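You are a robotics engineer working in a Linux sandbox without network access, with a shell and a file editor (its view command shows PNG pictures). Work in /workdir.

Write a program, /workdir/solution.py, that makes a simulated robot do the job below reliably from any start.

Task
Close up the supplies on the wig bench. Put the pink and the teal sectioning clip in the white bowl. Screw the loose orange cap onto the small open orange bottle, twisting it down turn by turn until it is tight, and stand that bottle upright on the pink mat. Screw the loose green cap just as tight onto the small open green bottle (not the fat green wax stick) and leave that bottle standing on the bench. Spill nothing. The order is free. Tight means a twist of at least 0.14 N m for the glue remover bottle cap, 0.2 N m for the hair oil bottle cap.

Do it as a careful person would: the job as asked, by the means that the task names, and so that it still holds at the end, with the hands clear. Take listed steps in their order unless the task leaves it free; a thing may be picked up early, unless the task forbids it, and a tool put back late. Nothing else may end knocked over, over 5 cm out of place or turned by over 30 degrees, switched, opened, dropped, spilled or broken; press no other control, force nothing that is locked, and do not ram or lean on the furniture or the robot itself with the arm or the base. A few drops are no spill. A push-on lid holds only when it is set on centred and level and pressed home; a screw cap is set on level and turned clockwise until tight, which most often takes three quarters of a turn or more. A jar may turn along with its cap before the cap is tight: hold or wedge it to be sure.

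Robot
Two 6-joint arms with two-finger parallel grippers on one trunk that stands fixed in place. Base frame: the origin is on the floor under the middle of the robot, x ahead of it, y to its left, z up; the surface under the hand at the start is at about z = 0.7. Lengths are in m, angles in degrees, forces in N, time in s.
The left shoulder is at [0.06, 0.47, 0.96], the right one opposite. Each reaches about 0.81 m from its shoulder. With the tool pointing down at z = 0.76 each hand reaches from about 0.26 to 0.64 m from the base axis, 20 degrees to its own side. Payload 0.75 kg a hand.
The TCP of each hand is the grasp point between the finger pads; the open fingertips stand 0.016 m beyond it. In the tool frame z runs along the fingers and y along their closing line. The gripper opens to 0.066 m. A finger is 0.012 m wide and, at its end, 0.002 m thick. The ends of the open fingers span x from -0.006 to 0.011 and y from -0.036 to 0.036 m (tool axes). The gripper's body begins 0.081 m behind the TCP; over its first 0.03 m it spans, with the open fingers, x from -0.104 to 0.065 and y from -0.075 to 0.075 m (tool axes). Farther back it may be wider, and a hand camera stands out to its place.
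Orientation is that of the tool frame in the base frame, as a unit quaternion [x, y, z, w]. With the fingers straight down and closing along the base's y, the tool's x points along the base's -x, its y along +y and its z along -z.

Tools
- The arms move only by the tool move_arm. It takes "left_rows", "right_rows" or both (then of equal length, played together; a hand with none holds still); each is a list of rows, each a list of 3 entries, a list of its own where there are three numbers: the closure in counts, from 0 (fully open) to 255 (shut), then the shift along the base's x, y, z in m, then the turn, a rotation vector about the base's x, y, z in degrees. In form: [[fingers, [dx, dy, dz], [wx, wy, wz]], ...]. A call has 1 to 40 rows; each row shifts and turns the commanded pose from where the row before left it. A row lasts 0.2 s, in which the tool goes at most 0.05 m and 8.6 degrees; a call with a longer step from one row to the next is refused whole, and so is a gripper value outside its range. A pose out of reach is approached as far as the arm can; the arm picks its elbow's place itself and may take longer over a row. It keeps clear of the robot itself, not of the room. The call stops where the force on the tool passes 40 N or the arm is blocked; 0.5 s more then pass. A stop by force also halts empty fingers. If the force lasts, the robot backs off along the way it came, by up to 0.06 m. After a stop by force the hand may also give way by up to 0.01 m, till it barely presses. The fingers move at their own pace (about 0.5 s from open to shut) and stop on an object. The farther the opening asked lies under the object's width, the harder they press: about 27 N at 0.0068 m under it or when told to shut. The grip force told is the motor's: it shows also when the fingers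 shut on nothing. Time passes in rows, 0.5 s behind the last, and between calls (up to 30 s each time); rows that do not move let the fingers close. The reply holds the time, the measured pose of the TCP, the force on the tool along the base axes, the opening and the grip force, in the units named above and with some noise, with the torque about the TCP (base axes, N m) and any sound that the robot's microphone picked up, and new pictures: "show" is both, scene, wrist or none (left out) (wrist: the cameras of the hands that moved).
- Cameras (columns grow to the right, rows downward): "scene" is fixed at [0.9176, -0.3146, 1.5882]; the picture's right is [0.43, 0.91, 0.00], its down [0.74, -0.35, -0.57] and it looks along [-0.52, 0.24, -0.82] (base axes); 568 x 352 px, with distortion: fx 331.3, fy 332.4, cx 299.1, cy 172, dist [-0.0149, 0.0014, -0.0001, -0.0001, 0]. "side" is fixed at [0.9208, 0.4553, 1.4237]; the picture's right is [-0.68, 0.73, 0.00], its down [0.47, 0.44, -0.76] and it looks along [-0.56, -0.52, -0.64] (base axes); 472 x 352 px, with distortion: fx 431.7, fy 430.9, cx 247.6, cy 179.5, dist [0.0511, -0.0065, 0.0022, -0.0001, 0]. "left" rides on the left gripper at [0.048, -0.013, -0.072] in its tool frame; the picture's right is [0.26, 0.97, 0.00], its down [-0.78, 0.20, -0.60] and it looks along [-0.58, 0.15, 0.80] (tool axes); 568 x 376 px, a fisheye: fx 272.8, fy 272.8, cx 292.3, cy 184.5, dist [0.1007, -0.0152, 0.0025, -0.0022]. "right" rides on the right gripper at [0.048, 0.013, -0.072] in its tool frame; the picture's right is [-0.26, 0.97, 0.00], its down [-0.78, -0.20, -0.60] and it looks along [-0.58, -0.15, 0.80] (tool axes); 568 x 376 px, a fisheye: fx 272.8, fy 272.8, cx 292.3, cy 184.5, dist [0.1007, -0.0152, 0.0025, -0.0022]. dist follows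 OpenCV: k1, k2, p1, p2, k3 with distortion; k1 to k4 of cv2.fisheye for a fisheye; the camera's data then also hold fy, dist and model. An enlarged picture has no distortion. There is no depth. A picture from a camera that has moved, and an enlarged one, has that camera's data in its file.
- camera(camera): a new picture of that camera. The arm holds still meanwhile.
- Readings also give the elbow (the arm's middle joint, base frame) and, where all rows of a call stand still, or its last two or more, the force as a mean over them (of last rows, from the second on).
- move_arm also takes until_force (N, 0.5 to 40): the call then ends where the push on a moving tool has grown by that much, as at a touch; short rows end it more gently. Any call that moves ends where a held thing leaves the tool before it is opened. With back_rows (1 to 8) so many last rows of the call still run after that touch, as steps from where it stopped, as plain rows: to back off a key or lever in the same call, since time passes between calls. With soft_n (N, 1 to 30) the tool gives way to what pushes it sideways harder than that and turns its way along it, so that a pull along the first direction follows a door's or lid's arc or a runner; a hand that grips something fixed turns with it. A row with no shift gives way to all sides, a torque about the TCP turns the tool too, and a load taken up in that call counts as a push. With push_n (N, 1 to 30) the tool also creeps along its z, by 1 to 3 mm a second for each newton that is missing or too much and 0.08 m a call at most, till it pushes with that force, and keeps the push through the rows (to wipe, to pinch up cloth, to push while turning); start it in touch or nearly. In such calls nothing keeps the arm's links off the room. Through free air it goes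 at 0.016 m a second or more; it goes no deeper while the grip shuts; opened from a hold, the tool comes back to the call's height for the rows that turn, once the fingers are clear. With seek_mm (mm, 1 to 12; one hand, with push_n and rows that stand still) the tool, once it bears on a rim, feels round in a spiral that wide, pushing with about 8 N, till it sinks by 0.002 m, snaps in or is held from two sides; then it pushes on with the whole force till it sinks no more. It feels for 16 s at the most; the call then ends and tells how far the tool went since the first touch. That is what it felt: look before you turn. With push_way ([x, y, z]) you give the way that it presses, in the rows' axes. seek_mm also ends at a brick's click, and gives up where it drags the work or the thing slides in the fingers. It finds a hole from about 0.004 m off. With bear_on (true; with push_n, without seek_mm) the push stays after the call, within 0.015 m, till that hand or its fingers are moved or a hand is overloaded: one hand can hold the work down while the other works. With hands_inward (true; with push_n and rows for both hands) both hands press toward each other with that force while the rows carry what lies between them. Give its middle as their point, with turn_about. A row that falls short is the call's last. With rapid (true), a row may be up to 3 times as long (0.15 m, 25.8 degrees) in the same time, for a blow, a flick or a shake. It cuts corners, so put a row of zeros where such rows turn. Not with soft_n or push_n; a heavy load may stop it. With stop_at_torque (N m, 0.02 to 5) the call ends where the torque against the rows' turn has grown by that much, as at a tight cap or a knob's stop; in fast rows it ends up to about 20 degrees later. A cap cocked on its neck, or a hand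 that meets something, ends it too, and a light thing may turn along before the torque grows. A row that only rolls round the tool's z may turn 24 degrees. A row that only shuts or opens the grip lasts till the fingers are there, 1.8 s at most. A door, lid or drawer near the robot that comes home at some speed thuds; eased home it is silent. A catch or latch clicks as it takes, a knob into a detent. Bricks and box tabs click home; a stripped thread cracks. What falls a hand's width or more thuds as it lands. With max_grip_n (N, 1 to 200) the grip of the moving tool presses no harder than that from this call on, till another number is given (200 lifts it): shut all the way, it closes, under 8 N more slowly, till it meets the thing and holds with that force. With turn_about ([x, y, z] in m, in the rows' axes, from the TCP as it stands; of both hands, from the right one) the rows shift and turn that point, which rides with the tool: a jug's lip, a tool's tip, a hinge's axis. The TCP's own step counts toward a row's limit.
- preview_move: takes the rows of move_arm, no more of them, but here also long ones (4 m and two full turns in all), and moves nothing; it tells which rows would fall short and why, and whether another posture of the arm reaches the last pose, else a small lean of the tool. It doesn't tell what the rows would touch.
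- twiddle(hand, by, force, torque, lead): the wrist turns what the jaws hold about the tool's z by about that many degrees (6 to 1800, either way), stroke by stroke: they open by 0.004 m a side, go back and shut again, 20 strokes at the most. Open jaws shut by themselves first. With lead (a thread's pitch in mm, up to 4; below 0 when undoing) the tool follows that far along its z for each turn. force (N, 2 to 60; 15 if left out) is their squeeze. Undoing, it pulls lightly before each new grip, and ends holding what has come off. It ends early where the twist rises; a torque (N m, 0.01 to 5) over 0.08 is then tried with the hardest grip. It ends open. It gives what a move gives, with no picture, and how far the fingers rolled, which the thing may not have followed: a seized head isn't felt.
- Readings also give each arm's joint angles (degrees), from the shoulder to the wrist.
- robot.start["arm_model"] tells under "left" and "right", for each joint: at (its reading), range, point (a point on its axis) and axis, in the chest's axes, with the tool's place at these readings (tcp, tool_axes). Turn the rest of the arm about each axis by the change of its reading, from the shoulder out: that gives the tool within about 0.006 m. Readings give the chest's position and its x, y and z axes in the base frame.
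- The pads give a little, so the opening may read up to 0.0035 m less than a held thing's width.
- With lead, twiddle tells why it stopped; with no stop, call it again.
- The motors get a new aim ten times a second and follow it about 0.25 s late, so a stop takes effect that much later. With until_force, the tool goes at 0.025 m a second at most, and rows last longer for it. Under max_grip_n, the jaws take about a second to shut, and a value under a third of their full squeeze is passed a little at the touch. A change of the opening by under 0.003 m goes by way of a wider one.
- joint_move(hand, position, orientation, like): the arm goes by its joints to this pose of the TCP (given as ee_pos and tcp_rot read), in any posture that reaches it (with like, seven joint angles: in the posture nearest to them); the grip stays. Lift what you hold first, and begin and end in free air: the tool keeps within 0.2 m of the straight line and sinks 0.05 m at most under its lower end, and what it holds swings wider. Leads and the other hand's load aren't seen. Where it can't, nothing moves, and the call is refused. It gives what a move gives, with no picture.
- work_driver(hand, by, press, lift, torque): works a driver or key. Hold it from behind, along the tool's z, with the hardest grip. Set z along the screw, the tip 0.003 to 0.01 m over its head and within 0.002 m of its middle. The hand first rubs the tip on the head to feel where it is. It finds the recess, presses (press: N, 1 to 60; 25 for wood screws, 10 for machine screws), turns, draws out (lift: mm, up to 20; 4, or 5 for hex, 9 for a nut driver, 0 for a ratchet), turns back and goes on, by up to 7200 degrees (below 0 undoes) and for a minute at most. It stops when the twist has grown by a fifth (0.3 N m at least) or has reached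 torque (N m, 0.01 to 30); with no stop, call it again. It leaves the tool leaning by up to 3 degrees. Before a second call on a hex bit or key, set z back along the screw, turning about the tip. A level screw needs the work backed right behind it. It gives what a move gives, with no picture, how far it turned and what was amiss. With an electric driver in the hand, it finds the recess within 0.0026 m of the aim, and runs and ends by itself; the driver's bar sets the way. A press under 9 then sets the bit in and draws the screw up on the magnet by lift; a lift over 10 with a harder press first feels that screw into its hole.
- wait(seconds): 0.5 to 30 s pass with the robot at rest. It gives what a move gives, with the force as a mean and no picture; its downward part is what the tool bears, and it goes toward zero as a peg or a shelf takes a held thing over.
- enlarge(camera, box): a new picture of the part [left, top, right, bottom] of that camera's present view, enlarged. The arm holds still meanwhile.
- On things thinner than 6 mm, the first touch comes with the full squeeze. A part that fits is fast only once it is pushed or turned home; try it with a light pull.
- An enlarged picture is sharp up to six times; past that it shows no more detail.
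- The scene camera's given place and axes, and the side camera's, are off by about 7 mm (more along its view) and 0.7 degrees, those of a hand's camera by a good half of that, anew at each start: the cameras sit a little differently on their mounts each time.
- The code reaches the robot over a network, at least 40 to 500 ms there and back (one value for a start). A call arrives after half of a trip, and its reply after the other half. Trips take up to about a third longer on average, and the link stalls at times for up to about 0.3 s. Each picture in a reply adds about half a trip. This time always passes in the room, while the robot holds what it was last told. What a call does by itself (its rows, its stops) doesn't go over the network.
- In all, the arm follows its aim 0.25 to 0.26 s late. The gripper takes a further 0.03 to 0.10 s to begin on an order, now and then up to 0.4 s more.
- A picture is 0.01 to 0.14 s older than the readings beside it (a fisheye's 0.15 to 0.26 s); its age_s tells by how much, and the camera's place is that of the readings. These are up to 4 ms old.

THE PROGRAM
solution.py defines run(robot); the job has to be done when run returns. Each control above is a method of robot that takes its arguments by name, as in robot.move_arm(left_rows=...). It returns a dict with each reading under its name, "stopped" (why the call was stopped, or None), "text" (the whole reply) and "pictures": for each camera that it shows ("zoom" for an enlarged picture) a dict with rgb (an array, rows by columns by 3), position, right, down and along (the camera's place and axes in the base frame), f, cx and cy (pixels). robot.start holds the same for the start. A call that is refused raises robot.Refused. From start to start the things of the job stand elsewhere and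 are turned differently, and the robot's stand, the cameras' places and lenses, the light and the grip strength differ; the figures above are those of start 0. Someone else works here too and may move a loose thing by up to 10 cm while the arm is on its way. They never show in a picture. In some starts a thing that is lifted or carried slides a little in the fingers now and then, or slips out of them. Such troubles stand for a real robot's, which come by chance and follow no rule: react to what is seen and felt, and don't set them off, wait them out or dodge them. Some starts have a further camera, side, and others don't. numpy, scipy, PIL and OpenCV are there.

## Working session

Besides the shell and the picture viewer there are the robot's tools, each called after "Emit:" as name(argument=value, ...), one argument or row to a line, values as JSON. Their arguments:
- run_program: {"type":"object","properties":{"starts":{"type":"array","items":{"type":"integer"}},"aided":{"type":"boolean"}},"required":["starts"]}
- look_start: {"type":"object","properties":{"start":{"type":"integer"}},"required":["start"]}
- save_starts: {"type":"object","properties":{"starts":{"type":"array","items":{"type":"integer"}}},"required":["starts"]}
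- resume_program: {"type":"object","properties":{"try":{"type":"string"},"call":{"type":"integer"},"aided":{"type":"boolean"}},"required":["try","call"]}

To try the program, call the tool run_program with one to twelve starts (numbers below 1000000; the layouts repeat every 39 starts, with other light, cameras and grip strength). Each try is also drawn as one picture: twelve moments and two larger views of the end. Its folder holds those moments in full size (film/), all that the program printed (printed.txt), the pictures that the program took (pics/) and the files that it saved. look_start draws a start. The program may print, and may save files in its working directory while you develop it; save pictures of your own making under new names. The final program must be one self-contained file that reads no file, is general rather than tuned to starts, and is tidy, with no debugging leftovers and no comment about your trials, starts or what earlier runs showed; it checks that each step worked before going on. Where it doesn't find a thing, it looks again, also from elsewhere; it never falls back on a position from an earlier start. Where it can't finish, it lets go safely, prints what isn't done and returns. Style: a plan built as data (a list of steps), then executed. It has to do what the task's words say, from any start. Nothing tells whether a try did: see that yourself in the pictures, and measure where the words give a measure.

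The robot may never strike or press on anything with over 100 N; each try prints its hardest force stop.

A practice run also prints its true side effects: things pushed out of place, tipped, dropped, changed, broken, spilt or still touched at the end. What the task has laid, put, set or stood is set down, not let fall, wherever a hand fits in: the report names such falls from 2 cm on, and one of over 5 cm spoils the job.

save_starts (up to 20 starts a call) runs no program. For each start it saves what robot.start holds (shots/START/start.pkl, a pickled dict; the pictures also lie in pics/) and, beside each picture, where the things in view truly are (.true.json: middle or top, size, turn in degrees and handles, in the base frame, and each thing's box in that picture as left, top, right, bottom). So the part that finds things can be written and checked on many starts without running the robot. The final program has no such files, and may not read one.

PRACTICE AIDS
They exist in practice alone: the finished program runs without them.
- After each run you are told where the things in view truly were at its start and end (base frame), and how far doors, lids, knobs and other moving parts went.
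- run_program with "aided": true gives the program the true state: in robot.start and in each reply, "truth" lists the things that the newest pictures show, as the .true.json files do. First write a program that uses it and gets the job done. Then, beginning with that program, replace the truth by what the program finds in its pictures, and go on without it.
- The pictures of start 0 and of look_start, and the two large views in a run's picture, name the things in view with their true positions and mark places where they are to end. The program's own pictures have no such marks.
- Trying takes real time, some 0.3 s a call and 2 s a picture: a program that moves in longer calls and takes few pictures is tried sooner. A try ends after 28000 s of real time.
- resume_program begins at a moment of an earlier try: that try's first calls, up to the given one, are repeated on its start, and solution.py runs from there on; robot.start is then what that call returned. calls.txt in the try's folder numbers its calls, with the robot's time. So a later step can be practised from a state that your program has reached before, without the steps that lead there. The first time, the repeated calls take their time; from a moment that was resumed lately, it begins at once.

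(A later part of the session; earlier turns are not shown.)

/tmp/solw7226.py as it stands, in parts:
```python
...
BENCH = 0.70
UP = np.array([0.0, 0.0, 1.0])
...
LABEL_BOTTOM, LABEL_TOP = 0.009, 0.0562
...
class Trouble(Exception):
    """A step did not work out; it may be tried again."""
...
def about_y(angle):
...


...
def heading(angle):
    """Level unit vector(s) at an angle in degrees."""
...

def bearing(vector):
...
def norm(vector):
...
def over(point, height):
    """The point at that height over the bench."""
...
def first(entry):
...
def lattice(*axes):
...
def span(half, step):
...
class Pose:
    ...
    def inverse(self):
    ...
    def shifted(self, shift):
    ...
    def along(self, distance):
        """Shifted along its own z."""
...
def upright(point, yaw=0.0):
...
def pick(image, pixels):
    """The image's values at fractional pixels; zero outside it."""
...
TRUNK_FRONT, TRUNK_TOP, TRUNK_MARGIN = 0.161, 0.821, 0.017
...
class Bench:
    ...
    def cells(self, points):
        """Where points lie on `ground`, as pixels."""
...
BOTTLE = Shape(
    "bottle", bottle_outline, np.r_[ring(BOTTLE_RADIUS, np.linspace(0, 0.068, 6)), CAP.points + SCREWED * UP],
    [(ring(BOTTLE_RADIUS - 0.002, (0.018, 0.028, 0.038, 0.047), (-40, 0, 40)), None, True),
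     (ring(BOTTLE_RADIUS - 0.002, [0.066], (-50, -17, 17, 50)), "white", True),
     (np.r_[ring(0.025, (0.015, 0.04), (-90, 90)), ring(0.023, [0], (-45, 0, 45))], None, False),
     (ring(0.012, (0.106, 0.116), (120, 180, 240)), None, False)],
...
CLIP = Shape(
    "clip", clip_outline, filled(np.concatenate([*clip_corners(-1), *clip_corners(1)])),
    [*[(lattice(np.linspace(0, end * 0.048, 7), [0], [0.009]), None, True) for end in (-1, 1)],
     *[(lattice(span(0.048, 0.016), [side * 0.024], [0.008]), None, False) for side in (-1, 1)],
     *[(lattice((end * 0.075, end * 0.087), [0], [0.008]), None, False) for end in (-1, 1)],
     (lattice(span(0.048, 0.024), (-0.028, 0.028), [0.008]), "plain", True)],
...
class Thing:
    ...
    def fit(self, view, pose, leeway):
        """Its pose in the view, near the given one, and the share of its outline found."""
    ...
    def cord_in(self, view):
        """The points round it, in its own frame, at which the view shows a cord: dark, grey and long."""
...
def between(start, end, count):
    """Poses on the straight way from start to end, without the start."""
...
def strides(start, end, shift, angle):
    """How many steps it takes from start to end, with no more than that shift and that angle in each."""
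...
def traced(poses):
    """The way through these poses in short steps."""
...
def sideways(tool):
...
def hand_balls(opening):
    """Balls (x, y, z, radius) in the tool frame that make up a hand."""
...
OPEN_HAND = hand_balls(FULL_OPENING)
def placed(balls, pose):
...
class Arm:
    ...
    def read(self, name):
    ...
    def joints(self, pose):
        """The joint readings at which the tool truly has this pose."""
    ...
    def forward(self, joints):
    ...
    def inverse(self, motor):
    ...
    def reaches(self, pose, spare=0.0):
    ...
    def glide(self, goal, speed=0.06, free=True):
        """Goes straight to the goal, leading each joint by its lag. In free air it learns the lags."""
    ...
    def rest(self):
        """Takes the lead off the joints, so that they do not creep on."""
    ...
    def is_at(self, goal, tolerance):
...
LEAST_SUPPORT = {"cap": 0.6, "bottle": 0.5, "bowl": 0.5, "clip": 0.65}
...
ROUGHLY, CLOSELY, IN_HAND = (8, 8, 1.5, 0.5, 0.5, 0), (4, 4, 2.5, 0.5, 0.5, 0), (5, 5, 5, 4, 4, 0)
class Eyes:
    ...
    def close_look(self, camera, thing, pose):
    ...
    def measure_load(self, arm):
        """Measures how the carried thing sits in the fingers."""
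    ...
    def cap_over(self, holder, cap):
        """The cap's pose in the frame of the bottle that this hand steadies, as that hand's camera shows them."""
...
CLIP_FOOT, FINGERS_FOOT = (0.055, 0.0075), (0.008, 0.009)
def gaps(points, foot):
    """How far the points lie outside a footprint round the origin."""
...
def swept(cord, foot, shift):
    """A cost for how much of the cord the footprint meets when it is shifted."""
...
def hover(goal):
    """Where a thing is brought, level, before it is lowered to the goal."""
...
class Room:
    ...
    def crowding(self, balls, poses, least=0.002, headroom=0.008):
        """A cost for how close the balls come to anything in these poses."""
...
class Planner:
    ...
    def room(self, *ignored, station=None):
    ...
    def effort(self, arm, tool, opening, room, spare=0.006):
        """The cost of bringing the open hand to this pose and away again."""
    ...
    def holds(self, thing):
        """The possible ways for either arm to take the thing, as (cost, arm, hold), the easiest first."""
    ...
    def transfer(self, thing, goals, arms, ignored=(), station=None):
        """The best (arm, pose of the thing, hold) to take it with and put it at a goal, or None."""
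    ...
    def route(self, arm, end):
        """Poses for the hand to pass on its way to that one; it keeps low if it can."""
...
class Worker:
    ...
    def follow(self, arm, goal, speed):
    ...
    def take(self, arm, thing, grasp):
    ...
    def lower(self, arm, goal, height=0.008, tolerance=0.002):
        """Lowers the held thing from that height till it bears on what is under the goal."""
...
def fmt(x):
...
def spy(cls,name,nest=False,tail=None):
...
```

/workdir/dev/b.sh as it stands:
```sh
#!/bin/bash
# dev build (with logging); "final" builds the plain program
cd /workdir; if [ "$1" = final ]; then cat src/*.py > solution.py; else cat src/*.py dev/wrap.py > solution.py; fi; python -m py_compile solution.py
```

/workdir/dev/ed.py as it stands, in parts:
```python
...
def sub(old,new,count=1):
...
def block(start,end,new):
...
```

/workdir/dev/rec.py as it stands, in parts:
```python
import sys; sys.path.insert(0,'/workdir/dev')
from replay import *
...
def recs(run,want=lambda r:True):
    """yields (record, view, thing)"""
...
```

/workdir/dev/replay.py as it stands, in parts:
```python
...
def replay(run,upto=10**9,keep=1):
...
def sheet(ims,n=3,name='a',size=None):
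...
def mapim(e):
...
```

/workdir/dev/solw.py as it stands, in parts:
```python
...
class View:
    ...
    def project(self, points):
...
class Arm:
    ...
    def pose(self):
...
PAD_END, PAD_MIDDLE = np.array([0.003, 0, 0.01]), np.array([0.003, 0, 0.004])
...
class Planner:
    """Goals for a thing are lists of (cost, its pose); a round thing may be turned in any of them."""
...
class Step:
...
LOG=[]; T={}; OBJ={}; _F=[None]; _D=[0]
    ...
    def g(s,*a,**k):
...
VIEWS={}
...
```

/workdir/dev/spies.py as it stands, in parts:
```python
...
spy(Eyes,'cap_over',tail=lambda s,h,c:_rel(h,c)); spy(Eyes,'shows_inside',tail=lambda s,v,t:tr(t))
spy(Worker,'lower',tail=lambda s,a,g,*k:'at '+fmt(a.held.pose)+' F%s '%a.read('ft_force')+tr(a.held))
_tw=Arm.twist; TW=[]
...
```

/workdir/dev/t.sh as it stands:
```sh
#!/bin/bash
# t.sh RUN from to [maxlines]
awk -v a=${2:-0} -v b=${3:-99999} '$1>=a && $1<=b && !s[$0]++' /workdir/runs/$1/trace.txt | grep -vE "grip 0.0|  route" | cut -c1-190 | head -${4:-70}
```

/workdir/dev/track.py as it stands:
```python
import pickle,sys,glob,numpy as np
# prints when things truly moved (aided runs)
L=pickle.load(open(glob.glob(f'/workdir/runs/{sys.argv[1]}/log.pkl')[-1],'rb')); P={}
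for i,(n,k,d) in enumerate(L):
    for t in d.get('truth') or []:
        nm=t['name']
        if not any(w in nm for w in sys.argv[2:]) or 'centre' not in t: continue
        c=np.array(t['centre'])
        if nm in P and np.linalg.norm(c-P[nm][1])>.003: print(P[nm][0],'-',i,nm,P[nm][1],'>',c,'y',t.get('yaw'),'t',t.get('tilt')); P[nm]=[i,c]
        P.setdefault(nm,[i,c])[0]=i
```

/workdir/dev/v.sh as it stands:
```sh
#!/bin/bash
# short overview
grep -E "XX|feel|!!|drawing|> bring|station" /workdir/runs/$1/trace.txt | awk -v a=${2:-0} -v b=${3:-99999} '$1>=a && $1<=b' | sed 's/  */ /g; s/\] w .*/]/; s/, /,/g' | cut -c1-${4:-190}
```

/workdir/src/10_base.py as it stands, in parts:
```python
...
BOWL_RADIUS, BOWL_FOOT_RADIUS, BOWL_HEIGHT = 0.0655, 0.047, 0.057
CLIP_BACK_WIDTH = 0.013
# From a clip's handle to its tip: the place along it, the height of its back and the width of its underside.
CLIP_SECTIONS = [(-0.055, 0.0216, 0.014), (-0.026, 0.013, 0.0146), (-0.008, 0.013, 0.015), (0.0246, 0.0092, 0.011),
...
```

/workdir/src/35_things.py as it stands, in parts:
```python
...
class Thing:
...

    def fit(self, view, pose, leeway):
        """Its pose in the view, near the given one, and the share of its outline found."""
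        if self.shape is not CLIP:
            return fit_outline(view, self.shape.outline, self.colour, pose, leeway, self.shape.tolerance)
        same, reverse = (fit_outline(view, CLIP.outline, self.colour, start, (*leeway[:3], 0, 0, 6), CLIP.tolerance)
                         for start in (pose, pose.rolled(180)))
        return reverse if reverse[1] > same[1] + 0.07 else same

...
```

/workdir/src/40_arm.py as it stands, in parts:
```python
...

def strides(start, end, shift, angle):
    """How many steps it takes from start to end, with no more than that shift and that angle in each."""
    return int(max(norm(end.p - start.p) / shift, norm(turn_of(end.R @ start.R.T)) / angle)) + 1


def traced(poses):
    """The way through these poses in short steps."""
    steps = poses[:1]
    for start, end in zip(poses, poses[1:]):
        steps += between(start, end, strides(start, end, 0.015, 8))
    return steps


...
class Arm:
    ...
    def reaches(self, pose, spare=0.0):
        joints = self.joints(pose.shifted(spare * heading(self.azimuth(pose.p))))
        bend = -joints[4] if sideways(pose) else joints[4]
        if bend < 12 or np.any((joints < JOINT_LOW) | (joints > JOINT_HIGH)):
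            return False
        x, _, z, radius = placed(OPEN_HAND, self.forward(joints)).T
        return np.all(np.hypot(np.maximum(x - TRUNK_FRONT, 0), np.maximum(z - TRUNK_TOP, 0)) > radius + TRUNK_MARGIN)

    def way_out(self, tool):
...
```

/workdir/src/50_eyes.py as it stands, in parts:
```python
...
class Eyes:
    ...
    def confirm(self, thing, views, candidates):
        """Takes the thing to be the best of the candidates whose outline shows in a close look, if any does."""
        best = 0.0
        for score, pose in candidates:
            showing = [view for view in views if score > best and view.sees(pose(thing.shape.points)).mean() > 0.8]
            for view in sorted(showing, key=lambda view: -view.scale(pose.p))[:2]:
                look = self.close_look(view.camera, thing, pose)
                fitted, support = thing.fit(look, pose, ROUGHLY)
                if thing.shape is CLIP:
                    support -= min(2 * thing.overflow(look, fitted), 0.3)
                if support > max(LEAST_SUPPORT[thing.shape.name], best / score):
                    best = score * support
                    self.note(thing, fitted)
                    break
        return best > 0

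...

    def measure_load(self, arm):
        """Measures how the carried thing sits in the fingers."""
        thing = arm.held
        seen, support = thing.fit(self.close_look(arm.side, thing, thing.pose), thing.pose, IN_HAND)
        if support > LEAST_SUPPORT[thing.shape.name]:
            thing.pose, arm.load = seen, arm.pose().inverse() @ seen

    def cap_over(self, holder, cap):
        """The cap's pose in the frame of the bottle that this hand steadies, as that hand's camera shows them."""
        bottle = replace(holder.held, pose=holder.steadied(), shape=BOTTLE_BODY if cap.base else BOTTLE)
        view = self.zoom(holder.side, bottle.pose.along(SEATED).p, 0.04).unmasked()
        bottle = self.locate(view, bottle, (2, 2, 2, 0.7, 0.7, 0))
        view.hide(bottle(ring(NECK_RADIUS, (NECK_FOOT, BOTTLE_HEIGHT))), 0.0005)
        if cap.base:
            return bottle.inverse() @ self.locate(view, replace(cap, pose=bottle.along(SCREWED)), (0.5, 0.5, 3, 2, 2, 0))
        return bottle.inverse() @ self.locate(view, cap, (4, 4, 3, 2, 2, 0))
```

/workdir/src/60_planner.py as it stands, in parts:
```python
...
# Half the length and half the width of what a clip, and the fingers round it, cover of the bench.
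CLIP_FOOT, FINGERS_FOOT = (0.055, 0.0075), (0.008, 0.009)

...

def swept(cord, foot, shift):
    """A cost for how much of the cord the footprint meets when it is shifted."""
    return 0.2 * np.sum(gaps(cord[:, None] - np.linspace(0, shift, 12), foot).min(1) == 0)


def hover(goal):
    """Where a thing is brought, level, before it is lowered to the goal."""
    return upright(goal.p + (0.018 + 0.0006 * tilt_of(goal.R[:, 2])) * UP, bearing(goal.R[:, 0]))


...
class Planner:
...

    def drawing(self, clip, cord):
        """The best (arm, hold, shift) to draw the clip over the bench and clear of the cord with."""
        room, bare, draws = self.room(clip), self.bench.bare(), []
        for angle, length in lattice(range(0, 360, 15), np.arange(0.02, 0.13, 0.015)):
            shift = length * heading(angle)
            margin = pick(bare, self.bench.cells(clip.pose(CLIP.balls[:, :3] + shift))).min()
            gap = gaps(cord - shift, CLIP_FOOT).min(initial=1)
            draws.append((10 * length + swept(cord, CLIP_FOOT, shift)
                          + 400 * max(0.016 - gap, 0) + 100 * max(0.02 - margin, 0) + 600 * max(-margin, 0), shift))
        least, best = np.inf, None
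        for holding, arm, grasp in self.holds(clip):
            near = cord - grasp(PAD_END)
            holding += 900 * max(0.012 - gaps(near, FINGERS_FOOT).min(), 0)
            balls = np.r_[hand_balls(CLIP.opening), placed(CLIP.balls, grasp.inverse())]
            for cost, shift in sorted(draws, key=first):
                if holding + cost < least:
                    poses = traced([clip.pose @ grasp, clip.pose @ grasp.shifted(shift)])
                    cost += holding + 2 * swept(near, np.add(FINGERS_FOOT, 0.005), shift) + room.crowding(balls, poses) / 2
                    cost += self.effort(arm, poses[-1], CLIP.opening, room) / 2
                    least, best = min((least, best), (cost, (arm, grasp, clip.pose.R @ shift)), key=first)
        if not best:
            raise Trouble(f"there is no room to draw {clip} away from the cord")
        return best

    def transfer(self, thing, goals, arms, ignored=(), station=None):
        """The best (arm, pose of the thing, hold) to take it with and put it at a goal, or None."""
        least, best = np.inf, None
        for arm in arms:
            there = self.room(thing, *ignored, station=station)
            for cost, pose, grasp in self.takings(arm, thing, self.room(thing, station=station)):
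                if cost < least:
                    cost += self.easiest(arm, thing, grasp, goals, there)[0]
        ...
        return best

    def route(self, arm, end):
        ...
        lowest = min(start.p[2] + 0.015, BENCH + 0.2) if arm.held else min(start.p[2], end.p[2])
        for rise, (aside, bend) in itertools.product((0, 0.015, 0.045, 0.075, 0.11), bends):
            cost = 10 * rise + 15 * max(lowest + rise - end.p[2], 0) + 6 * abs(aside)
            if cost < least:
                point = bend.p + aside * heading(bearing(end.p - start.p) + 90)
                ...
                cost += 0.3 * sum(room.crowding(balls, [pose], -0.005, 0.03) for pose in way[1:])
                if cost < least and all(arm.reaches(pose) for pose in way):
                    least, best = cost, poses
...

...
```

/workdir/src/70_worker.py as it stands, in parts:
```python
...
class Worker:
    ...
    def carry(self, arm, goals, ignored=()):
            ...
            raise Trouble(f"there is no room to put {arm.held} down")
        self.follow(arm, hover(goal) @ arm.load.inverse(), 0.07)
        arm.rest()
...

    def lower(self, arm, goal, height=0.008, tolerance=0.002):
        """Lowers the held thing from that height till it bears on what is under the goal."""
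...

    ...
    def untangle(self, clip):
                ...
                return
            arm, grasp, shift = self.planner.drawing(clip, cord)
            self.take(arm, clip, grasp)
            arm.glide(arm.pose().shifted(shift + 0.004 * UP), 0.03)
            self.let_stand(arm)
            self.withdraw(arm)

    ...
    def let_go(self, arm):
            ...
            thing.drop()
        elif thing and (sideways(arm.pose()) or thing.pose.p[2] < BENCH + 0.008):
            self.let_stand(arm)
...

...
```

```bash
cd /workdir && dev/v.sh 029_start63 0 260; python dev/track.py 029_start63 "electric" teal pink cord | head -40 | cut -c1-110; dev/v.sh 029_start71 0 200; grep -B3 XX runs/029_start71/trace.txt runs/029_start74/trace.txt -h | sed 's/  */ /g' | cut -c1-190
```

```text
48 > bring pink clip [96] white bowl
56 XX take left pink clip (-0.0144 0.0000 0.0187 y0 l30) the pink clip does not show where it should be
79 > bring pink clip [96] white bowl
144 drawing teal clip <157> -> [right (-0.0196 -0.0015 0.0185 y-180 l-29) [ 0.058 -0.093 0. ]] 
167 XX untangle teal clip the teal clip does not show where it should be
185 drawing teal clip <87> -> [right (-0.0196 0.0000 0.0157 y-180 l-30) [-0.046 0.019 0. ]] 5s
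209 > bring teal clip [19] white bowl
238 station orange bottle orange cap 2.82 (0.4362 -0.0457 0.7000 y-54 t0) holder left 3s
238 station orange bottle orange cap green bottle 2.82 (0.4362 -0.0457 0.7000 y-54 t0) holder left 3s
238 > bring orange bottle [[0 (0.4362 -0.0457 0.7000 y-54 t0)]]
53 - 54 pink clip jaw [0.512 0.014 0.712] > [0.575 0.067 0.712] y None t None
91 - 92 pink clip jaw [0.575 0.067 0.712] > [0.576 0.066 0.726] y None t None
92 - 93 pink clip jaw [0.576 0.066 0.726] > [0.498 0.028 0.727] y None t None
93 - 94 pink clip jaw [0.498 0.028 0.727] > [ 0.42  -0.012  0.729] y None t None
95 - 96 pink clip jaw [ 0.42  -0.012  0.729] > [ 0.421 -0.011  0.719] y None t None
97 - 98 pink clip jaw [ 0.421 -0.011  0.719] > [ 0.424 -0.014  0.712] y None t None
121 - 122 pink clip jaw [ 0.424 -0.014  0.712] > [ 0.423 -0.017  0.799] y None t None
122 - 123 pink clip jaw [ 0.423 -0.017  0.799] > [ 0.374 -0.081  0.804] y None t None
123 - 124 pink clip jaw [ 0.374 -0.081  0.804] > [ 0.32  -0.146  0.803] y None t None
124 - 125 pink clip jaw [ 0.32  -0.146  0.803] > [ 0.318 -0.147  0.78 ] y None t None
127 - 128 pink clip jaw [ 0.318 -0.147  0.78 ] > [ 0.33  -0.143  0.751] y None t None
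130 - 131 pink clip jaw [ 0.33  -0.143  0.751] > [ 0.33  -0.144  0.741] y None t None
133 - 134 pink clip jaw [ 0.33  -0.144  0.741] > [ 0.334 -0.142  0.739] y None t None
156 - 157 teal clip jaw [ 0.24  -0.208  0.712] > [ 0.302 -0.3    0.717] y None t None
156 - 157 hot comb cord [ 0.276 -0.422  0.716] > [ 0.304 -0.468  0.719] y None t None
156 - 157 electric hot comb [ 0.257 -0.53   0.716] > [ 0.257 -0.534  0.716] y -152.0 t 6
157 - 158 teal clip jaw [ 0.302 -0.3    0.717] > [ 0.302 -0.3    0.712] y None t None
158 - 159 teal clip jaw [ 0.302 -0.3    0.712] > [ 0.298 -0.288  0.712] y None t None
159 - 160 teal clip jaw [ 0.298 -0.288  0.712] > [ 0.309 -0.23   0.712] y None t None
159 - 160 hot comb cord [ 0.304 -0.468  0.719] > [ 0.306 -0.447  0.716] y None t None
197 - 198 teal clip jaw [ 0.309 -0.23   0.712] > [ 0.266 -0.209  0.718] y None t None
198 - 199 teal clip jaw [ 0.266 -0.209  0.718] > [ 0.267 -0.206  0.711] y None t None
221 - 222 teal clip jaw [ 0.267 -0.206  0.711] > [ 0.265 -0.207  0.837] y None t None
222 - 223 teal clip jaw [ 0.265 -0.207  0.837] > [ 0.302 -0.157  0.838] y None t None
223 - 224 teal clip jaw [ 0.302 -0.157  0.838] > [ 0.35  -0.117  0.838] y None t None
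224 - 225 teal clip jaw [ 0.35  -0.117  0.838] > [ 0.35  -0.117  0.779] y None t None
227 - 228 teal clip jaw [ 0.35  -0.117  0.779] > [ 0.343 -0.123  0.752] y None t None
229 - 230 teal clip jaw [ 0.343 -0.123  0.752] > [ 0.346 -0.121  0.744] y None t None
232 - 233 teal clip jaw [ 0.346 -0.121  0.744] > [ 0.34  -0.127  0.739] y None t None
37 XX untangle pink clip the pink clip lies the other way round
54 > bring pink clip [96] white bowl
91 > bring teal clip [19] white bowl
102 XX take right teal clip (-0.0090 0.0000 0.0185 y0 l0) the teal clip does not show where it should be
124 > bring teal clip [19] white bowl
155 station orange bottle orange cap 2.50 (0.3402 -0.0218 0.7000 y68 t0) holder right 4s
155 station orange bottle orange cap green bottle 2.50 (0.3402 -0.0218 0.7000 y68 t0) holder right 4s
155 > bring orange bottle [[0 (0.3402 -0.0218 0.7000 y68 t0)]]
36 view left -> _ 0.84 [-2.8 -0.3 -1. 0. -0.3 0.3] > [-0.9 -0.2 -0.4 -0. -0.2 0.2] 
37 fit (0.3024 0.2059 0.7000 y-142 t0) [6] -> [(0.3049 0.2067 0.6998 y38 t0) 0.997] left pink clip true [0.323, 0.194, 0.712] yNone tNone 
37 both [0.88 1. ] -142.0
37 XX untangle pink clip the pink clip lies the other way round
--
101 settle (0.3791 -0.0690 0.7535 y29 l0) 0.003 -> None right e[-0.3 0.7 0.7] 0.3 
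102 fit (0.3870 -0.0647 0.7000 y29 t0) [6] -> [(0.3870 -0.0647 0.7000 y29 t0) 0] right teal clip true [0.364, -0.019, 0.712] yNone tNone 
102 both [0. 0.] 4.0
102 XX take right teal clip (-0.0090 0.0000 0.0185 y0 l0) the teal clip does not show where it should be
--
160 > take right orange bottle (-0.0079 0.0000 0.0594 y0 l80)
160 grip 0.066 -> None left w0.066 f0.1 
162 grip 0.066 -> None right w0.066 f0.1 
162 XX take right orange bottle (-0.0079 0.0000 0.0594 y0 l80) joint_move was refused: it found no way there; nothing moved
```

```bash
cd /workdir && cat > /tmp/t6.py <<'E'
import sys,time; sys.path.insert(0,'/workdir/dev')
from rec import *
import solw
K={}
_d=Planner.drawing
def d(s,clip,c):
    K['c']=c; K['v']=VIEWS[len(LOG)-1]; raise End
Planner.drawing=d
O=replay('029_start63',150,1); W=O['Worker']; clip=W.things[5]; v=K['v']; c=K['c']; im=v.rgb.copy()
W.arms[0].link.robot=None; pickle.dump((W,v,c),open('/tmp/W63.pkl','wb'))
for u in v.project(clip.pose(c)): cv2.circle(im,tuple(np.round(u).astype(int)),2,(255,0,0),-1)
print([(round(cost,1),a.side[0],round(g(PAD_END)[0],3)) for cost,a,g in W.planner.holds(clip)])
m=mapim(W.eyes)
sheet([im,m[:200,100:330]],2,size=560)
E
python /tmp/t6.py
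```

```text
Trying to put the pink clip in the bowl: the pink clip does not show where it should be.
[(np.float64(3.2), 'r', np.float64(-0.028)), (np.float64(3.2), 'r', np.float64(-0.012)), (np.float64(4.1), 'r', np.float64(-0.012)), (np.float64(4.3), 'r', np.float64(-0.028)), (np.float64(4.5), 'r', np.float64(-0.028)), (np.float64(4.8), 'r', np.float64(-0.028)), (np.float64(5.0), 'r', np.float64(-0.028)), (np.float64(5.3), 'r', np.float64(-0.028)), (np.float64(5.3), 'r', np.float64(-0.012))]
```

View /workdir/view/a.png

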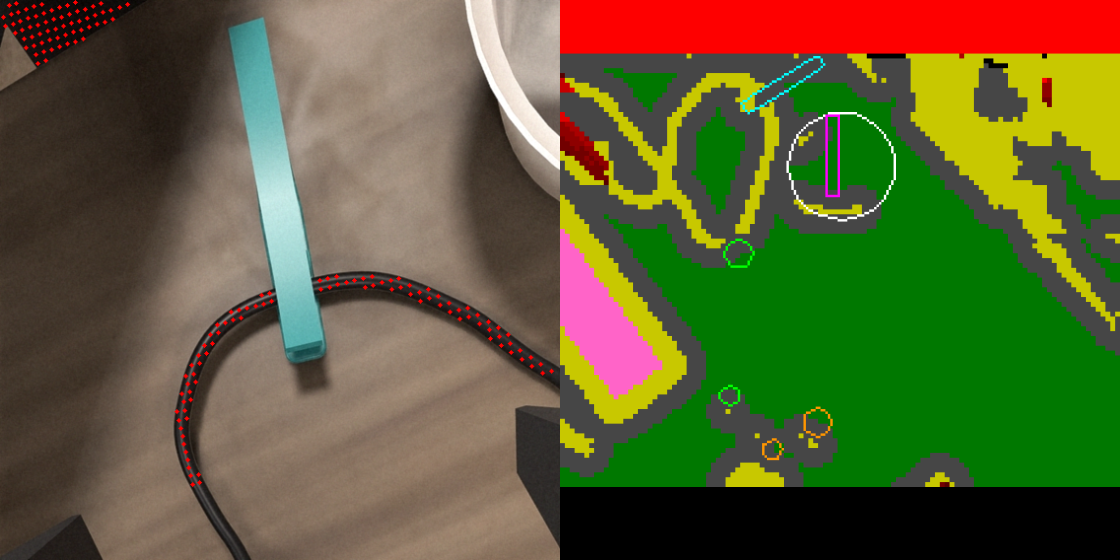

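```bash
cd /workdir && cat > /tmp/t7.py <<'E'
import sys,time; sys.path.insert(0,'/workdir/dev')
from rec import *
_r=Planner.route
def r(s,arm,end):
    try: return _r(s,arm,end)
    except Trouble:
        st=arm.pose(); print(fmt(st),fmt(end))
        balls=np.r_[hand_balls(arm.read('width')),placed(arm.held.shape.balls,arm.load)]; room=s.room(arm,arm.held)
        for p in traced([st,st.shifted(.09*UP),end.shifted(.02*UP)])[:14]:
            j=arm.joints(p); x,_,z,rad=placed(OPEN_HAND,arm.forward(j)).T; m=np.hypot(np.maximum(x-TRUNK_FRONT,0),np.maximum(z-TRUNK_TOP,0))-rad-TRUNK_MARGIN
            g=room.tall.query(p(balls[:,:3]))[0]-balls[:,3]
            print(fmt(p),j.round(),'%.3f'%m.min(),m.argmin(),'%.3f'%g.min(),g.argmin())
        raise End
Planner.route=r
O=replay('029_start55',150,0)
E
python /tmp/t7.py; dev/t.sh 029_start55 72 89 | sed 's/  */ /g' | grep -E "settle|transfer" | cut -c1-150;  dev/t.sh 029_start55 112 175 | sed 's/  */ /g' | grep -E "transfer" | cut -c1-150
```

```text
(0.2347 -0.2131 0.7221 y66 l1) (0.3658 -0.1279 0.7928 y15 l0)
(0.2347 -0.2131 0.7221 y66 l1) [ 49.  31. 124.  23.  30. -39.] -0.000 4 0.008 6
(0.2347 -0.2131 0.7371 y66 l1) [ 49.  28. 124.  21.  32. -38.] -0.000 4 0.014 6
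(0.2347 -0.2131 0.7521 y66 l1) [ 50.  26. 124.  20.  34. -36.] -0.001 4 0.020 19
(0.2347 -0.2131 0.7671 y66 l1) [ 50.  23. 125.  19.  37. -34.] 0.000 4 0.021 19
(0.2347 -0.2131 0.7821 y66 l1) [ 50.  20. 124.  18.  39. -33.] 0.005 4 0.020 19
(0.2347 -0.2131 0.7971 y66 l1) [ 50.  18. 124.  17.  42. -32.] 0.011 3 0.019 19
(0.2347 -0.2131 0.8121 y66 l1) [ 50.  16. 124.  16.  44. -31.] 0.016 2 0.020 19
(0.2466 -0.2054 0.8121 y62 l1) [ 49.  17. 122.  16.  45. -27.] 0.028 2 0.027 19
(0.2586 -0.1976 0.8122 y57 l1) [ 48.  18. 119.  16.  45. -23.] 0.041 3 0.034 19
(0.2705 -0.1899 0.8123 y52 l0) [ 47.  20. 117.  16.  45. -19.] 0.053 3 0.034 25
(0.2824 -0.1821 0.8123 y48 l0) [ 47.  21. 114.  16.  45. -14.] 0.067 3 0.030 25
(0.2943 -0.1744 0.8124 y43 l0) [ 46.  22. 112.  16.  45. -10.] 0.080 3 0.030 24
(0.3062 -0.1666 0.8125 y38 l0) [ 46.  24. 109.  16.  46.  -5.] 0.094 4 0.030 23
(0.3182 -0.1589 0.8126 y34 l0) [ 46.  25. 106.  15.  46.  -1.] 0.105 5 0.030 22
72 transfer teal clip [19] [left right] [pink clip] -> [right (0.2213 -0.2369 0.7000 y66 t0) (0.0230 -0.0021 0.0206 y0 l0)] 
79 settle (0.2397 -0.2181 0.7548 y66 l0) 0.003 -> None right e[-0.7 0.2 -0. ] 0.1 
87 settle (0.2331 -0.2148 0.7206 y66 l-0) -> None right e[1.8 1.9 0.6] 0.5 
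112 transfer teal clip [19] [left right] [pink clip] -> [right (0.2229 -0.2350 0.7000 y68 t0) (0.0230 -0.0021 0.0206 y0 l0)] 
151 transfer teal clip [19] [left right] [pink clip] -> [right (0.2245 -0.2339 0.7000 y70 t0) (0.0230 -0.0021 0.0206 y0 l0)] 
```

```bash
cd /workdir && cat > /tmp/e6.py <<'E'
import sys; sys.path.insert(0,'/workdir/dev')
from ed import *
sub("""        return np.all(np.hypot(np.maximum(x - TRUNK_FRONT, 0), np.maximum(z - TRUNK_TOP, 0)) > radius + TRUNK_MARGIN)
""","""        clearance = np.hypot(np.maximum(x - TRUNK_FRONT, 0), np.maximum(z - TRUNK_TOP, 0)) - radius
        return clearance.min() > TRUNK_MARGIN + 1.3 * spare
""")
sub("all(arm.reaches(pose) for pose in way)","all(arm.reaches(pose, -0.004) for pose in way)")
sub("""            cost = 10 * rise + 15 * max(lowest + rise - end.p[2], 0) + 6 * abs(aside)
""","""            cost = 10 * rise + caution * max(lowest + rise - end.p[2], 0) + 6 * abs(aside)
""")
sub("""        for rise, (aside, bend) in itertools.product(""","""        caution = 50 if arm.held and arm.held.shape is BOTTLE else 20
        for rise, (aside, bend) in itertools.product(""")
block("    def measure_load(self","    def cap_over(self",'''    def load_of(self, arm):
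        """How the carried thing sits in the fingers; a bottle may have slid down and swung in them."""
        thing = arm.held
        look = self.close_look(arm.side, thing, thing.pose)
        seen, best = thing.fit(look, thing.pose, IN_HAND)
        if best < 0.6 and thing.shape.name == "bottle":
            for slide, swing in lattice((0.012, 0.024), (0, -12, 12)):
                guess = thing.pose @ Pose((LABEL_TOP - slide) * UP, about_y(swing)).along(-LABEL_TOP)
                pose, support = thing.fit(look, guess, IN_HAND)
                best, seen = max((best, seen), (support - 0.15, pose), key=first)
        return arm.pose().inverse() @ seen if best > 0.9 * LEAST_SUPPORT[thing.shape.name] else arm.load

''')
block("        self.follow(arm, hover(goal) @ arm.load.inverse(), 0.07)","    def lower(self",'''        end = hover(goal) @ arm.load.inverse()
        if arm.held.shape.name == "bottle":
            stops = traced([arm.pose(), *self.planner.route(arm, end)], 0.09, 90)
            for stop in [tool @ arm.load for tool in stops[1:]]:
                if not arm.is_at(stop @ arm.load.inverse(), 0.004):
                    self.check_load(arm, 0.004)
                    arm.glide(stop @ arm.load.inverse(), 0.07)
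        else:
            self.follow(arm, end, 0.07)
        arm.rest()
        if arm.held.shape is not CLIP:
            self.check_load(arm)
        return goal

    def check_load(self, arm, tolerance=0.0):
        load = self.eyes.load_of(arm)
        slide = norm(load.p - arm.load.p)
        if slide > tolerance:
            arm.load, arm.held.pose = load, arm.pose() @ load
        if slide > 0.012:
            raise Trouble(f"{arm.held} has slid in the fingers")

''')
sub('''def traced(poses):
    """The way through these poses in short steps."""''','''def traced(poses, shift=0.015, angle=8):
    """The way through these poses in short steps."""''')
sub("strides(start, end, 0.015, 8)","strides(start, end, shift, angle)")
sub("elif thing and (sideways(arm.pose()) or thing.pose.p[2] < BENCH + 0.008):","elif thing and (sideways(arm.pose()) or thing.shape is CLIP and thing.pose.p[2] < BENCH + 0.008):")
# clip direction
sub('''    def fit(self, view, pose, leeway):
        """Its pose in the view, near the given one, and the share of its outline found."""''','''    def fit(self, view, pose, leeway, doubt=0.2):
        """Its pose in the view, near the given one, and the share of its outline found.

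        A clip is taken to lie the other way round if that fits better by `doubt`.
        """''')
sub("same[1] + 0.07","same[1] + doubt")
sub("thing.fit(look, pose, ROUGHLY)\n","thing.fit(look, pose, ROUGHLY, 0.05)\n")
# drawing
block("def swept(cord","\ndef hover(goal)",'''def dragged(track, foot):
    """How far a footprint pushes a cord whose points would else take this track past it."""
    return np.max(norm(track - track[-1]) * (gaps(track, foot) == 0), initial=0)

''')
sub("(0.055, 0.0075), (0.008, 0.009)","(0.055, 0.0075), (0.007, 0.013)")
block("    def drawing(self","    def transfer(self",'''    def draws(self, clip, cord):
        """Moves of the clip over the bench, as (cost, move, the cord's track past it), those that free it first."""
        bare, draws = self.bench.bare(), []
        hooked = cord[:, 0] < CLIP_HINGE[0]
        for angle, length, yaw in lattice(range(0, 360, 15), np.arange(0.005, 0.12, 0.015), span(60, 30)):
            move = upright(length * heading(angle), yaw)
            track = np.array([pose.inverse()(cord) for pose in between(upright(np.zeros(3)), move, 12)])
            gap = gaps(track, CLIP_FOOT)
            margin = pick(bare, self.bench.cells((clip.pose @ move)(CLIP.balls[:, :3]))).min()
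            cost = 10 * length + abs(yaw) / 30 + 100 * max(0.02 - margin, 0) + 600 * max(-margin, 0)
            cost += 900 * max(0.016 - gap[-1].min(), 0) + 0.15 * np.sum(gap.min(0) == 0)
            draws.append((cost + 150 * dragged(track[:, hooked] - CLIP_HINGE, (0.005, 0.005)), move, track))
        return sorted(draws, key=first)

    def drawing(self, clip, cord):
        """The best (arm, hold, move) to draw the clip clear of the cord with."""
        room, draws, least, best = self.room(clip), self.draws(clip, cord), np.inf, None
        holds = [(cost + 900 * max(0.012 - gaps(cord - grasp(PAD_END), (0.007, 0.009)).min(), 0), arm, grasp)
                 for cost, arm, grasp in self.holds(clip)]
        for (holding, arm, grasp), (cost, move, track) in itertools.product(sorted(holds, key=first)[:16], draws):
            end = clip.pose @ move @ grasp
            if holding + cost < least and arm.reaches(end, 0.006):
                cost += holding + 150 * dragged(track - grasp(PAD_END), FINGERS_FOOT)
                if cost < least:
                    balls = np.r_[hand_balls(CLIP.opening), placed(CLIP.balls, grasp.inverse())]
                    cost += (room.crowding(balls, traced([clip.pose @ grasp, end]))
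                             + self.effort(arm, end, CLIP.opening, room)) / 2
                    least, best = min((least, best), (cost, (arm, grasp, move)), key=first)
        if not best:
            raise Trouble(f"there is no room to draw {clip} away from the cord")
        return best

''')
sub("CLIP_BACK_WIDTH = 0.013\n","CLIP_BACK_WIDTH, CLIP_HINGE = 0.013, np.array([-0.02, 0, 0])\n")
sub('''            arm, grasp, shift = self.planner.drawing(clip, cord)
            self.take(arm, clip, grasp)
            arm.glide(arm.pose().shifted(shift + 0.004 * UP), 0.03)
''','''            arm, grasp, move = self.planner.drawing(clip, cord)
            self.take(arm, clip, grasp)
            arm.glide((clip.pose @ move).along(0.004) @ arm.load.inverse(), 0.03)
''')
sub("spy(Worker,'lower',","spy(Worker,'check_load'); spy(Worker,'lower',")
E
python /tmp/e6.py; dev/b.sh; cat > /tmp/t4.py <<'E'
import sys,time; sys.path.insert(0,'/workdir/dev')
from rec import *
ims=[]
for run in '026_start1 027_start46 027_start64 63'.split():
    if run=='63': W,v,c=pickle.load(open('/tmp/W63.pkl','rb')); clip=W.things[5]
    else:
        O=replay(run,45,0); W=O['Worker']; clip=W.things[5]
        r,v,t=next(recs(run,lambda r:r['colour']=='teal' and r['leeway'][0]==8 and r['vp'][0][2]<.98))
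        clip.pose=Pose(*r['r'][:2]); c=clip.cord_in(v)
    im=v.rgb.copy(); clip.pose=upright(over(clip.pose.p,0),bearing(clip.pose.R[:,0]))
    t0=time.time()
    try: arm,g,mv=W.planner.drawing(clip,c)
    except Trouble as e: print(run,e); continue
    print(run,arm.side,g(PAD_END),fmt(mv),'%.1fs'%(time.time()-t0))
    for u in v.project(clip.pose(c)): cv2.circle(im,tuple(np.round(u).astype(int)),2,(255,0,0),-1)
    a=clip.pose(g(PAD_END)); cv2.arrowedLine(im,tuple(v.project(a).astype(int)),tuple(v.project((clip.pose@mv)(g(PAD_END))).astype(int)),(255,255,0),4)
    cv2.polylines(im,[cv2.convexHull(v.project((clip.pose@mv)(CLIP.points)).astype(np.int32))],True,(0,0,255),2)
    ims.append(im)
sheet(ims,4,size=340)
E
python /tmp/t4.py
```

```text
026_start1 right [-0.012  0.     0.009] (-0.0433 -0.0250 0.0000 y0 t0) 1.1s
027_start46 right [0.036 0.    0.01 ] (-0.0000 -0.0350 0.0000 y0 t0) 1.0s
diverged at 38 move_arm enlarge
027_start64 right [0.02  0.    0.008] (0.0563 -0.0325 0.0000 y0 t0) 3.2s
63 right [-0.012  0.     0.011] (-0.0050 0.0000 0.0000 y0 t0) 10.7s
```

View /workdir/view/a.png

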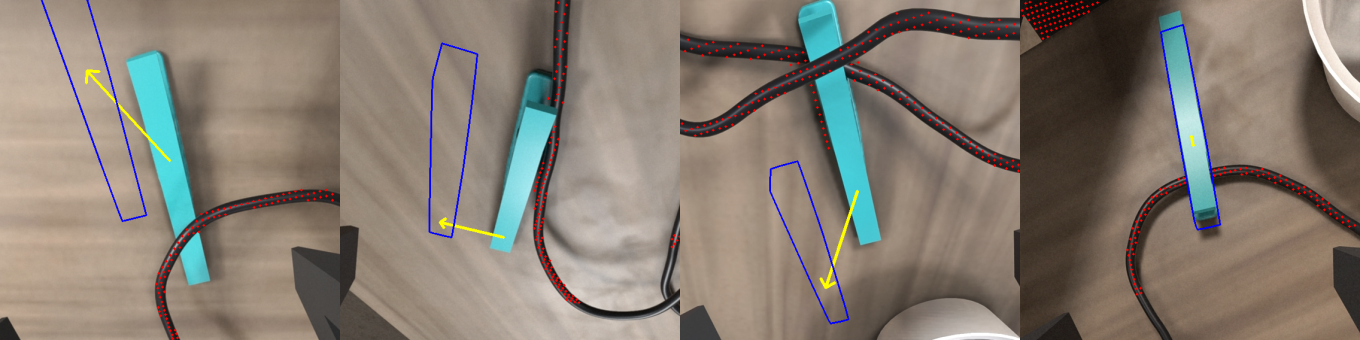

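```bash
cd /workdir && cat > /tmp/t8.py <<'E'
import sys,time; sys.path.insert(0,'/workdir/dev')
from rec import *
W,v,c=pickle.load(open('/tmp/W63.pkl','rb')); clip=W.things[5]; P=W.planner; room=P.room(clip); bare=P.bench.bare()
D=P.draws(clip,c); O=[]
for h,arm,g in P.holds(clip):
    print('%.1f'%h,fmt(g),g.R[1,2].round(1),end='; ')
    for cost,move,track in D:
        end=clip.pose@move@g; gap=gaps(track[-1],CLIP_FOOT).min()
        if gap>0.0 and arm.reaches(end,.002):
            O.append((cost+150*dragged(track-g(PAD_END),FINGERS_FOOT),cost,h,g(PAD_END)[0],gap,pick(bare,P.bench.cells((clip.pose@move)(CLIP.balls[:,:3]))).min(),P.effort(arm,end,CLIP.opening,room,.002),fmt(move)))
print()
for o in sorted(O,key=first)[:8]: print(*map(fmt,o))
E
python /tmp/t8.py
```

```text
3.1 (-0.0196 0.0000 0.0157 y-180 l-30) -0.0; 3.3 (-0.0356 0.0000 0.0157 y-180 l-30) -0.0; 3.7 (-0.0335 0.0000 0.0174 y-180 l-15) -0.0; 3.8 (-0.0196 -0.0015 0.0185 y-180 l-29) 0.2; 4.1 (0.0095 -0.0018 0.0201 y0 l-15) 0.2; 4.2 (-0.0356 -0.0015 0.0185 y-180 l-29) 0.2; 4.4 (-0.0304 0.0000 0.0187 y0 l30) 0.0; 4.5 (-0.0356 0.0015 0.0185 y-180 l-29) -0.2; 4.8 (-0.0335 -0.0018 0.0202 y-180 l-15) 0.2; 5.1 (-0.0304 -0.0021 0.0214 y0 l29) 0.2; 5.2 (-0.0196 0.0015 0.0185 y-180 l-29) -0.2; 5.3 (-0.0335 0.0018 0.0202 y-180 l-15) -0.2; 5.4 (-0.0144 -0.0021 0.0214 y0 l29) 0.2; 5.7 (0.0116 -0.0015 0.0184 y0 l-29) 0.2; 5.9 (-0.0277 0.0000 0.0189 y0 l15) 0.0; 6.1 (-0.0277 -0.0022 0.0217 y0 l15) 0.2; 6.1 (0.0230 -0.0021 0.0206 y0 l0) 0.2; 6.2 (-0.0304 0.0021 0.0214 y0 l29) -0.2; 6.4 (-0.0036 0.0015 0.0184 y-180 l-29) -0.2; 6.5 (-0.0044 -0.0015 0.0185 y0 l-29) 0.2; 6.5 (-0.0144 0.0021 0.0214 y0 l29) -0.2; 6.5 (0.0276 -0.0015 0.0178 y0 l-29) 0.2; 7.0 (0.0064 -0.0021 0.0213 y-180 l29) 0.2; 7.4 (0.0255 -0.0018 0.0195 y0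 l-15) 0.2; 7.5 (0.0224 -0.0021 0.0208 y-180 l29) 0.2; 7.5 (0.0415 -0.0018 0.0190 y0 l-15) 0.2; 7.8 (0.0436 -0.0015 0.0173 y0 l-29) 0.2; 8.0 (-0.0065 -0.0018 0.0202 y0 l-15) 0.2; 8.7 (0.0384 -0.0021 0.0202 y-180 l29) 0.2; 
2.66 2.66 3.8 -0.012 0.0265 0.0189 inf (0.0460 -0.0460 0.0000 y-30 t0)
2.66 2.66 4.09 0.004 0.0265 0.0189 inf (0.0460 -0.0460 0.0000 y-30 t0)
2.66 2.66 5.37 -0.012 0.0265 0.0189 inf (0.0460 -0.0460 0.0000 y-30 t0)
2.66 2.66 5.72 0.004 0.0265 0.0189 inf (0.0460 -0.0460 0.0000 y-30 t0)
2.66 2.66 6.09 0.02 0.0265 0.0189 inf (0.0460 -0.0460 0.0000 y-30 t0)
2.66 2.66 6.45 -0.012 0.0265 0.0189 inf (0.0460 -0.0460 0.0000 y-30 t0)
2.66 2.66 6.48 0.02 0.0265 0.0189 inf (0.0460 -0.0460 0.0000 y-30 t0)
2.66 2.66 7.01 0.004 0.0265 0.0189 inf (0.0460 -0.0460 0.0000 y-30 t0)
```

```bash
cd /workdir; wc -l src/*.py; cat dev/b.sh; ls runs | tail -20
```

```text
  158 src/10_base.py
  275 src/20_view.py
  153 src/30_bench.py
  134 src/35_things.py
  309 src/40_arm.py
  173 src/50_eyes.py
  245 src/60_planner.py
  342 src/70_worker.py
   59 src/80_plan.py
 1848 total
#!/bin/bash
# dev build (with logging); "final" builds the plain program
cd /workdir; if [ "$1" = final ]; then cat src/*.py > solution.py; else cat src/*.py dev/wrap.py > solution.py; fi; python -m py_compile solution.py
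022_start0
023_start0
024_start0
025_start0
026_start1
026_start12
027_start43
027_start46
027_start49
027_start64
028_start44
028_start47
028_start85
028_start88
029_start50
029_start53
029_start55
029_start63
029_start71
029_start74
```

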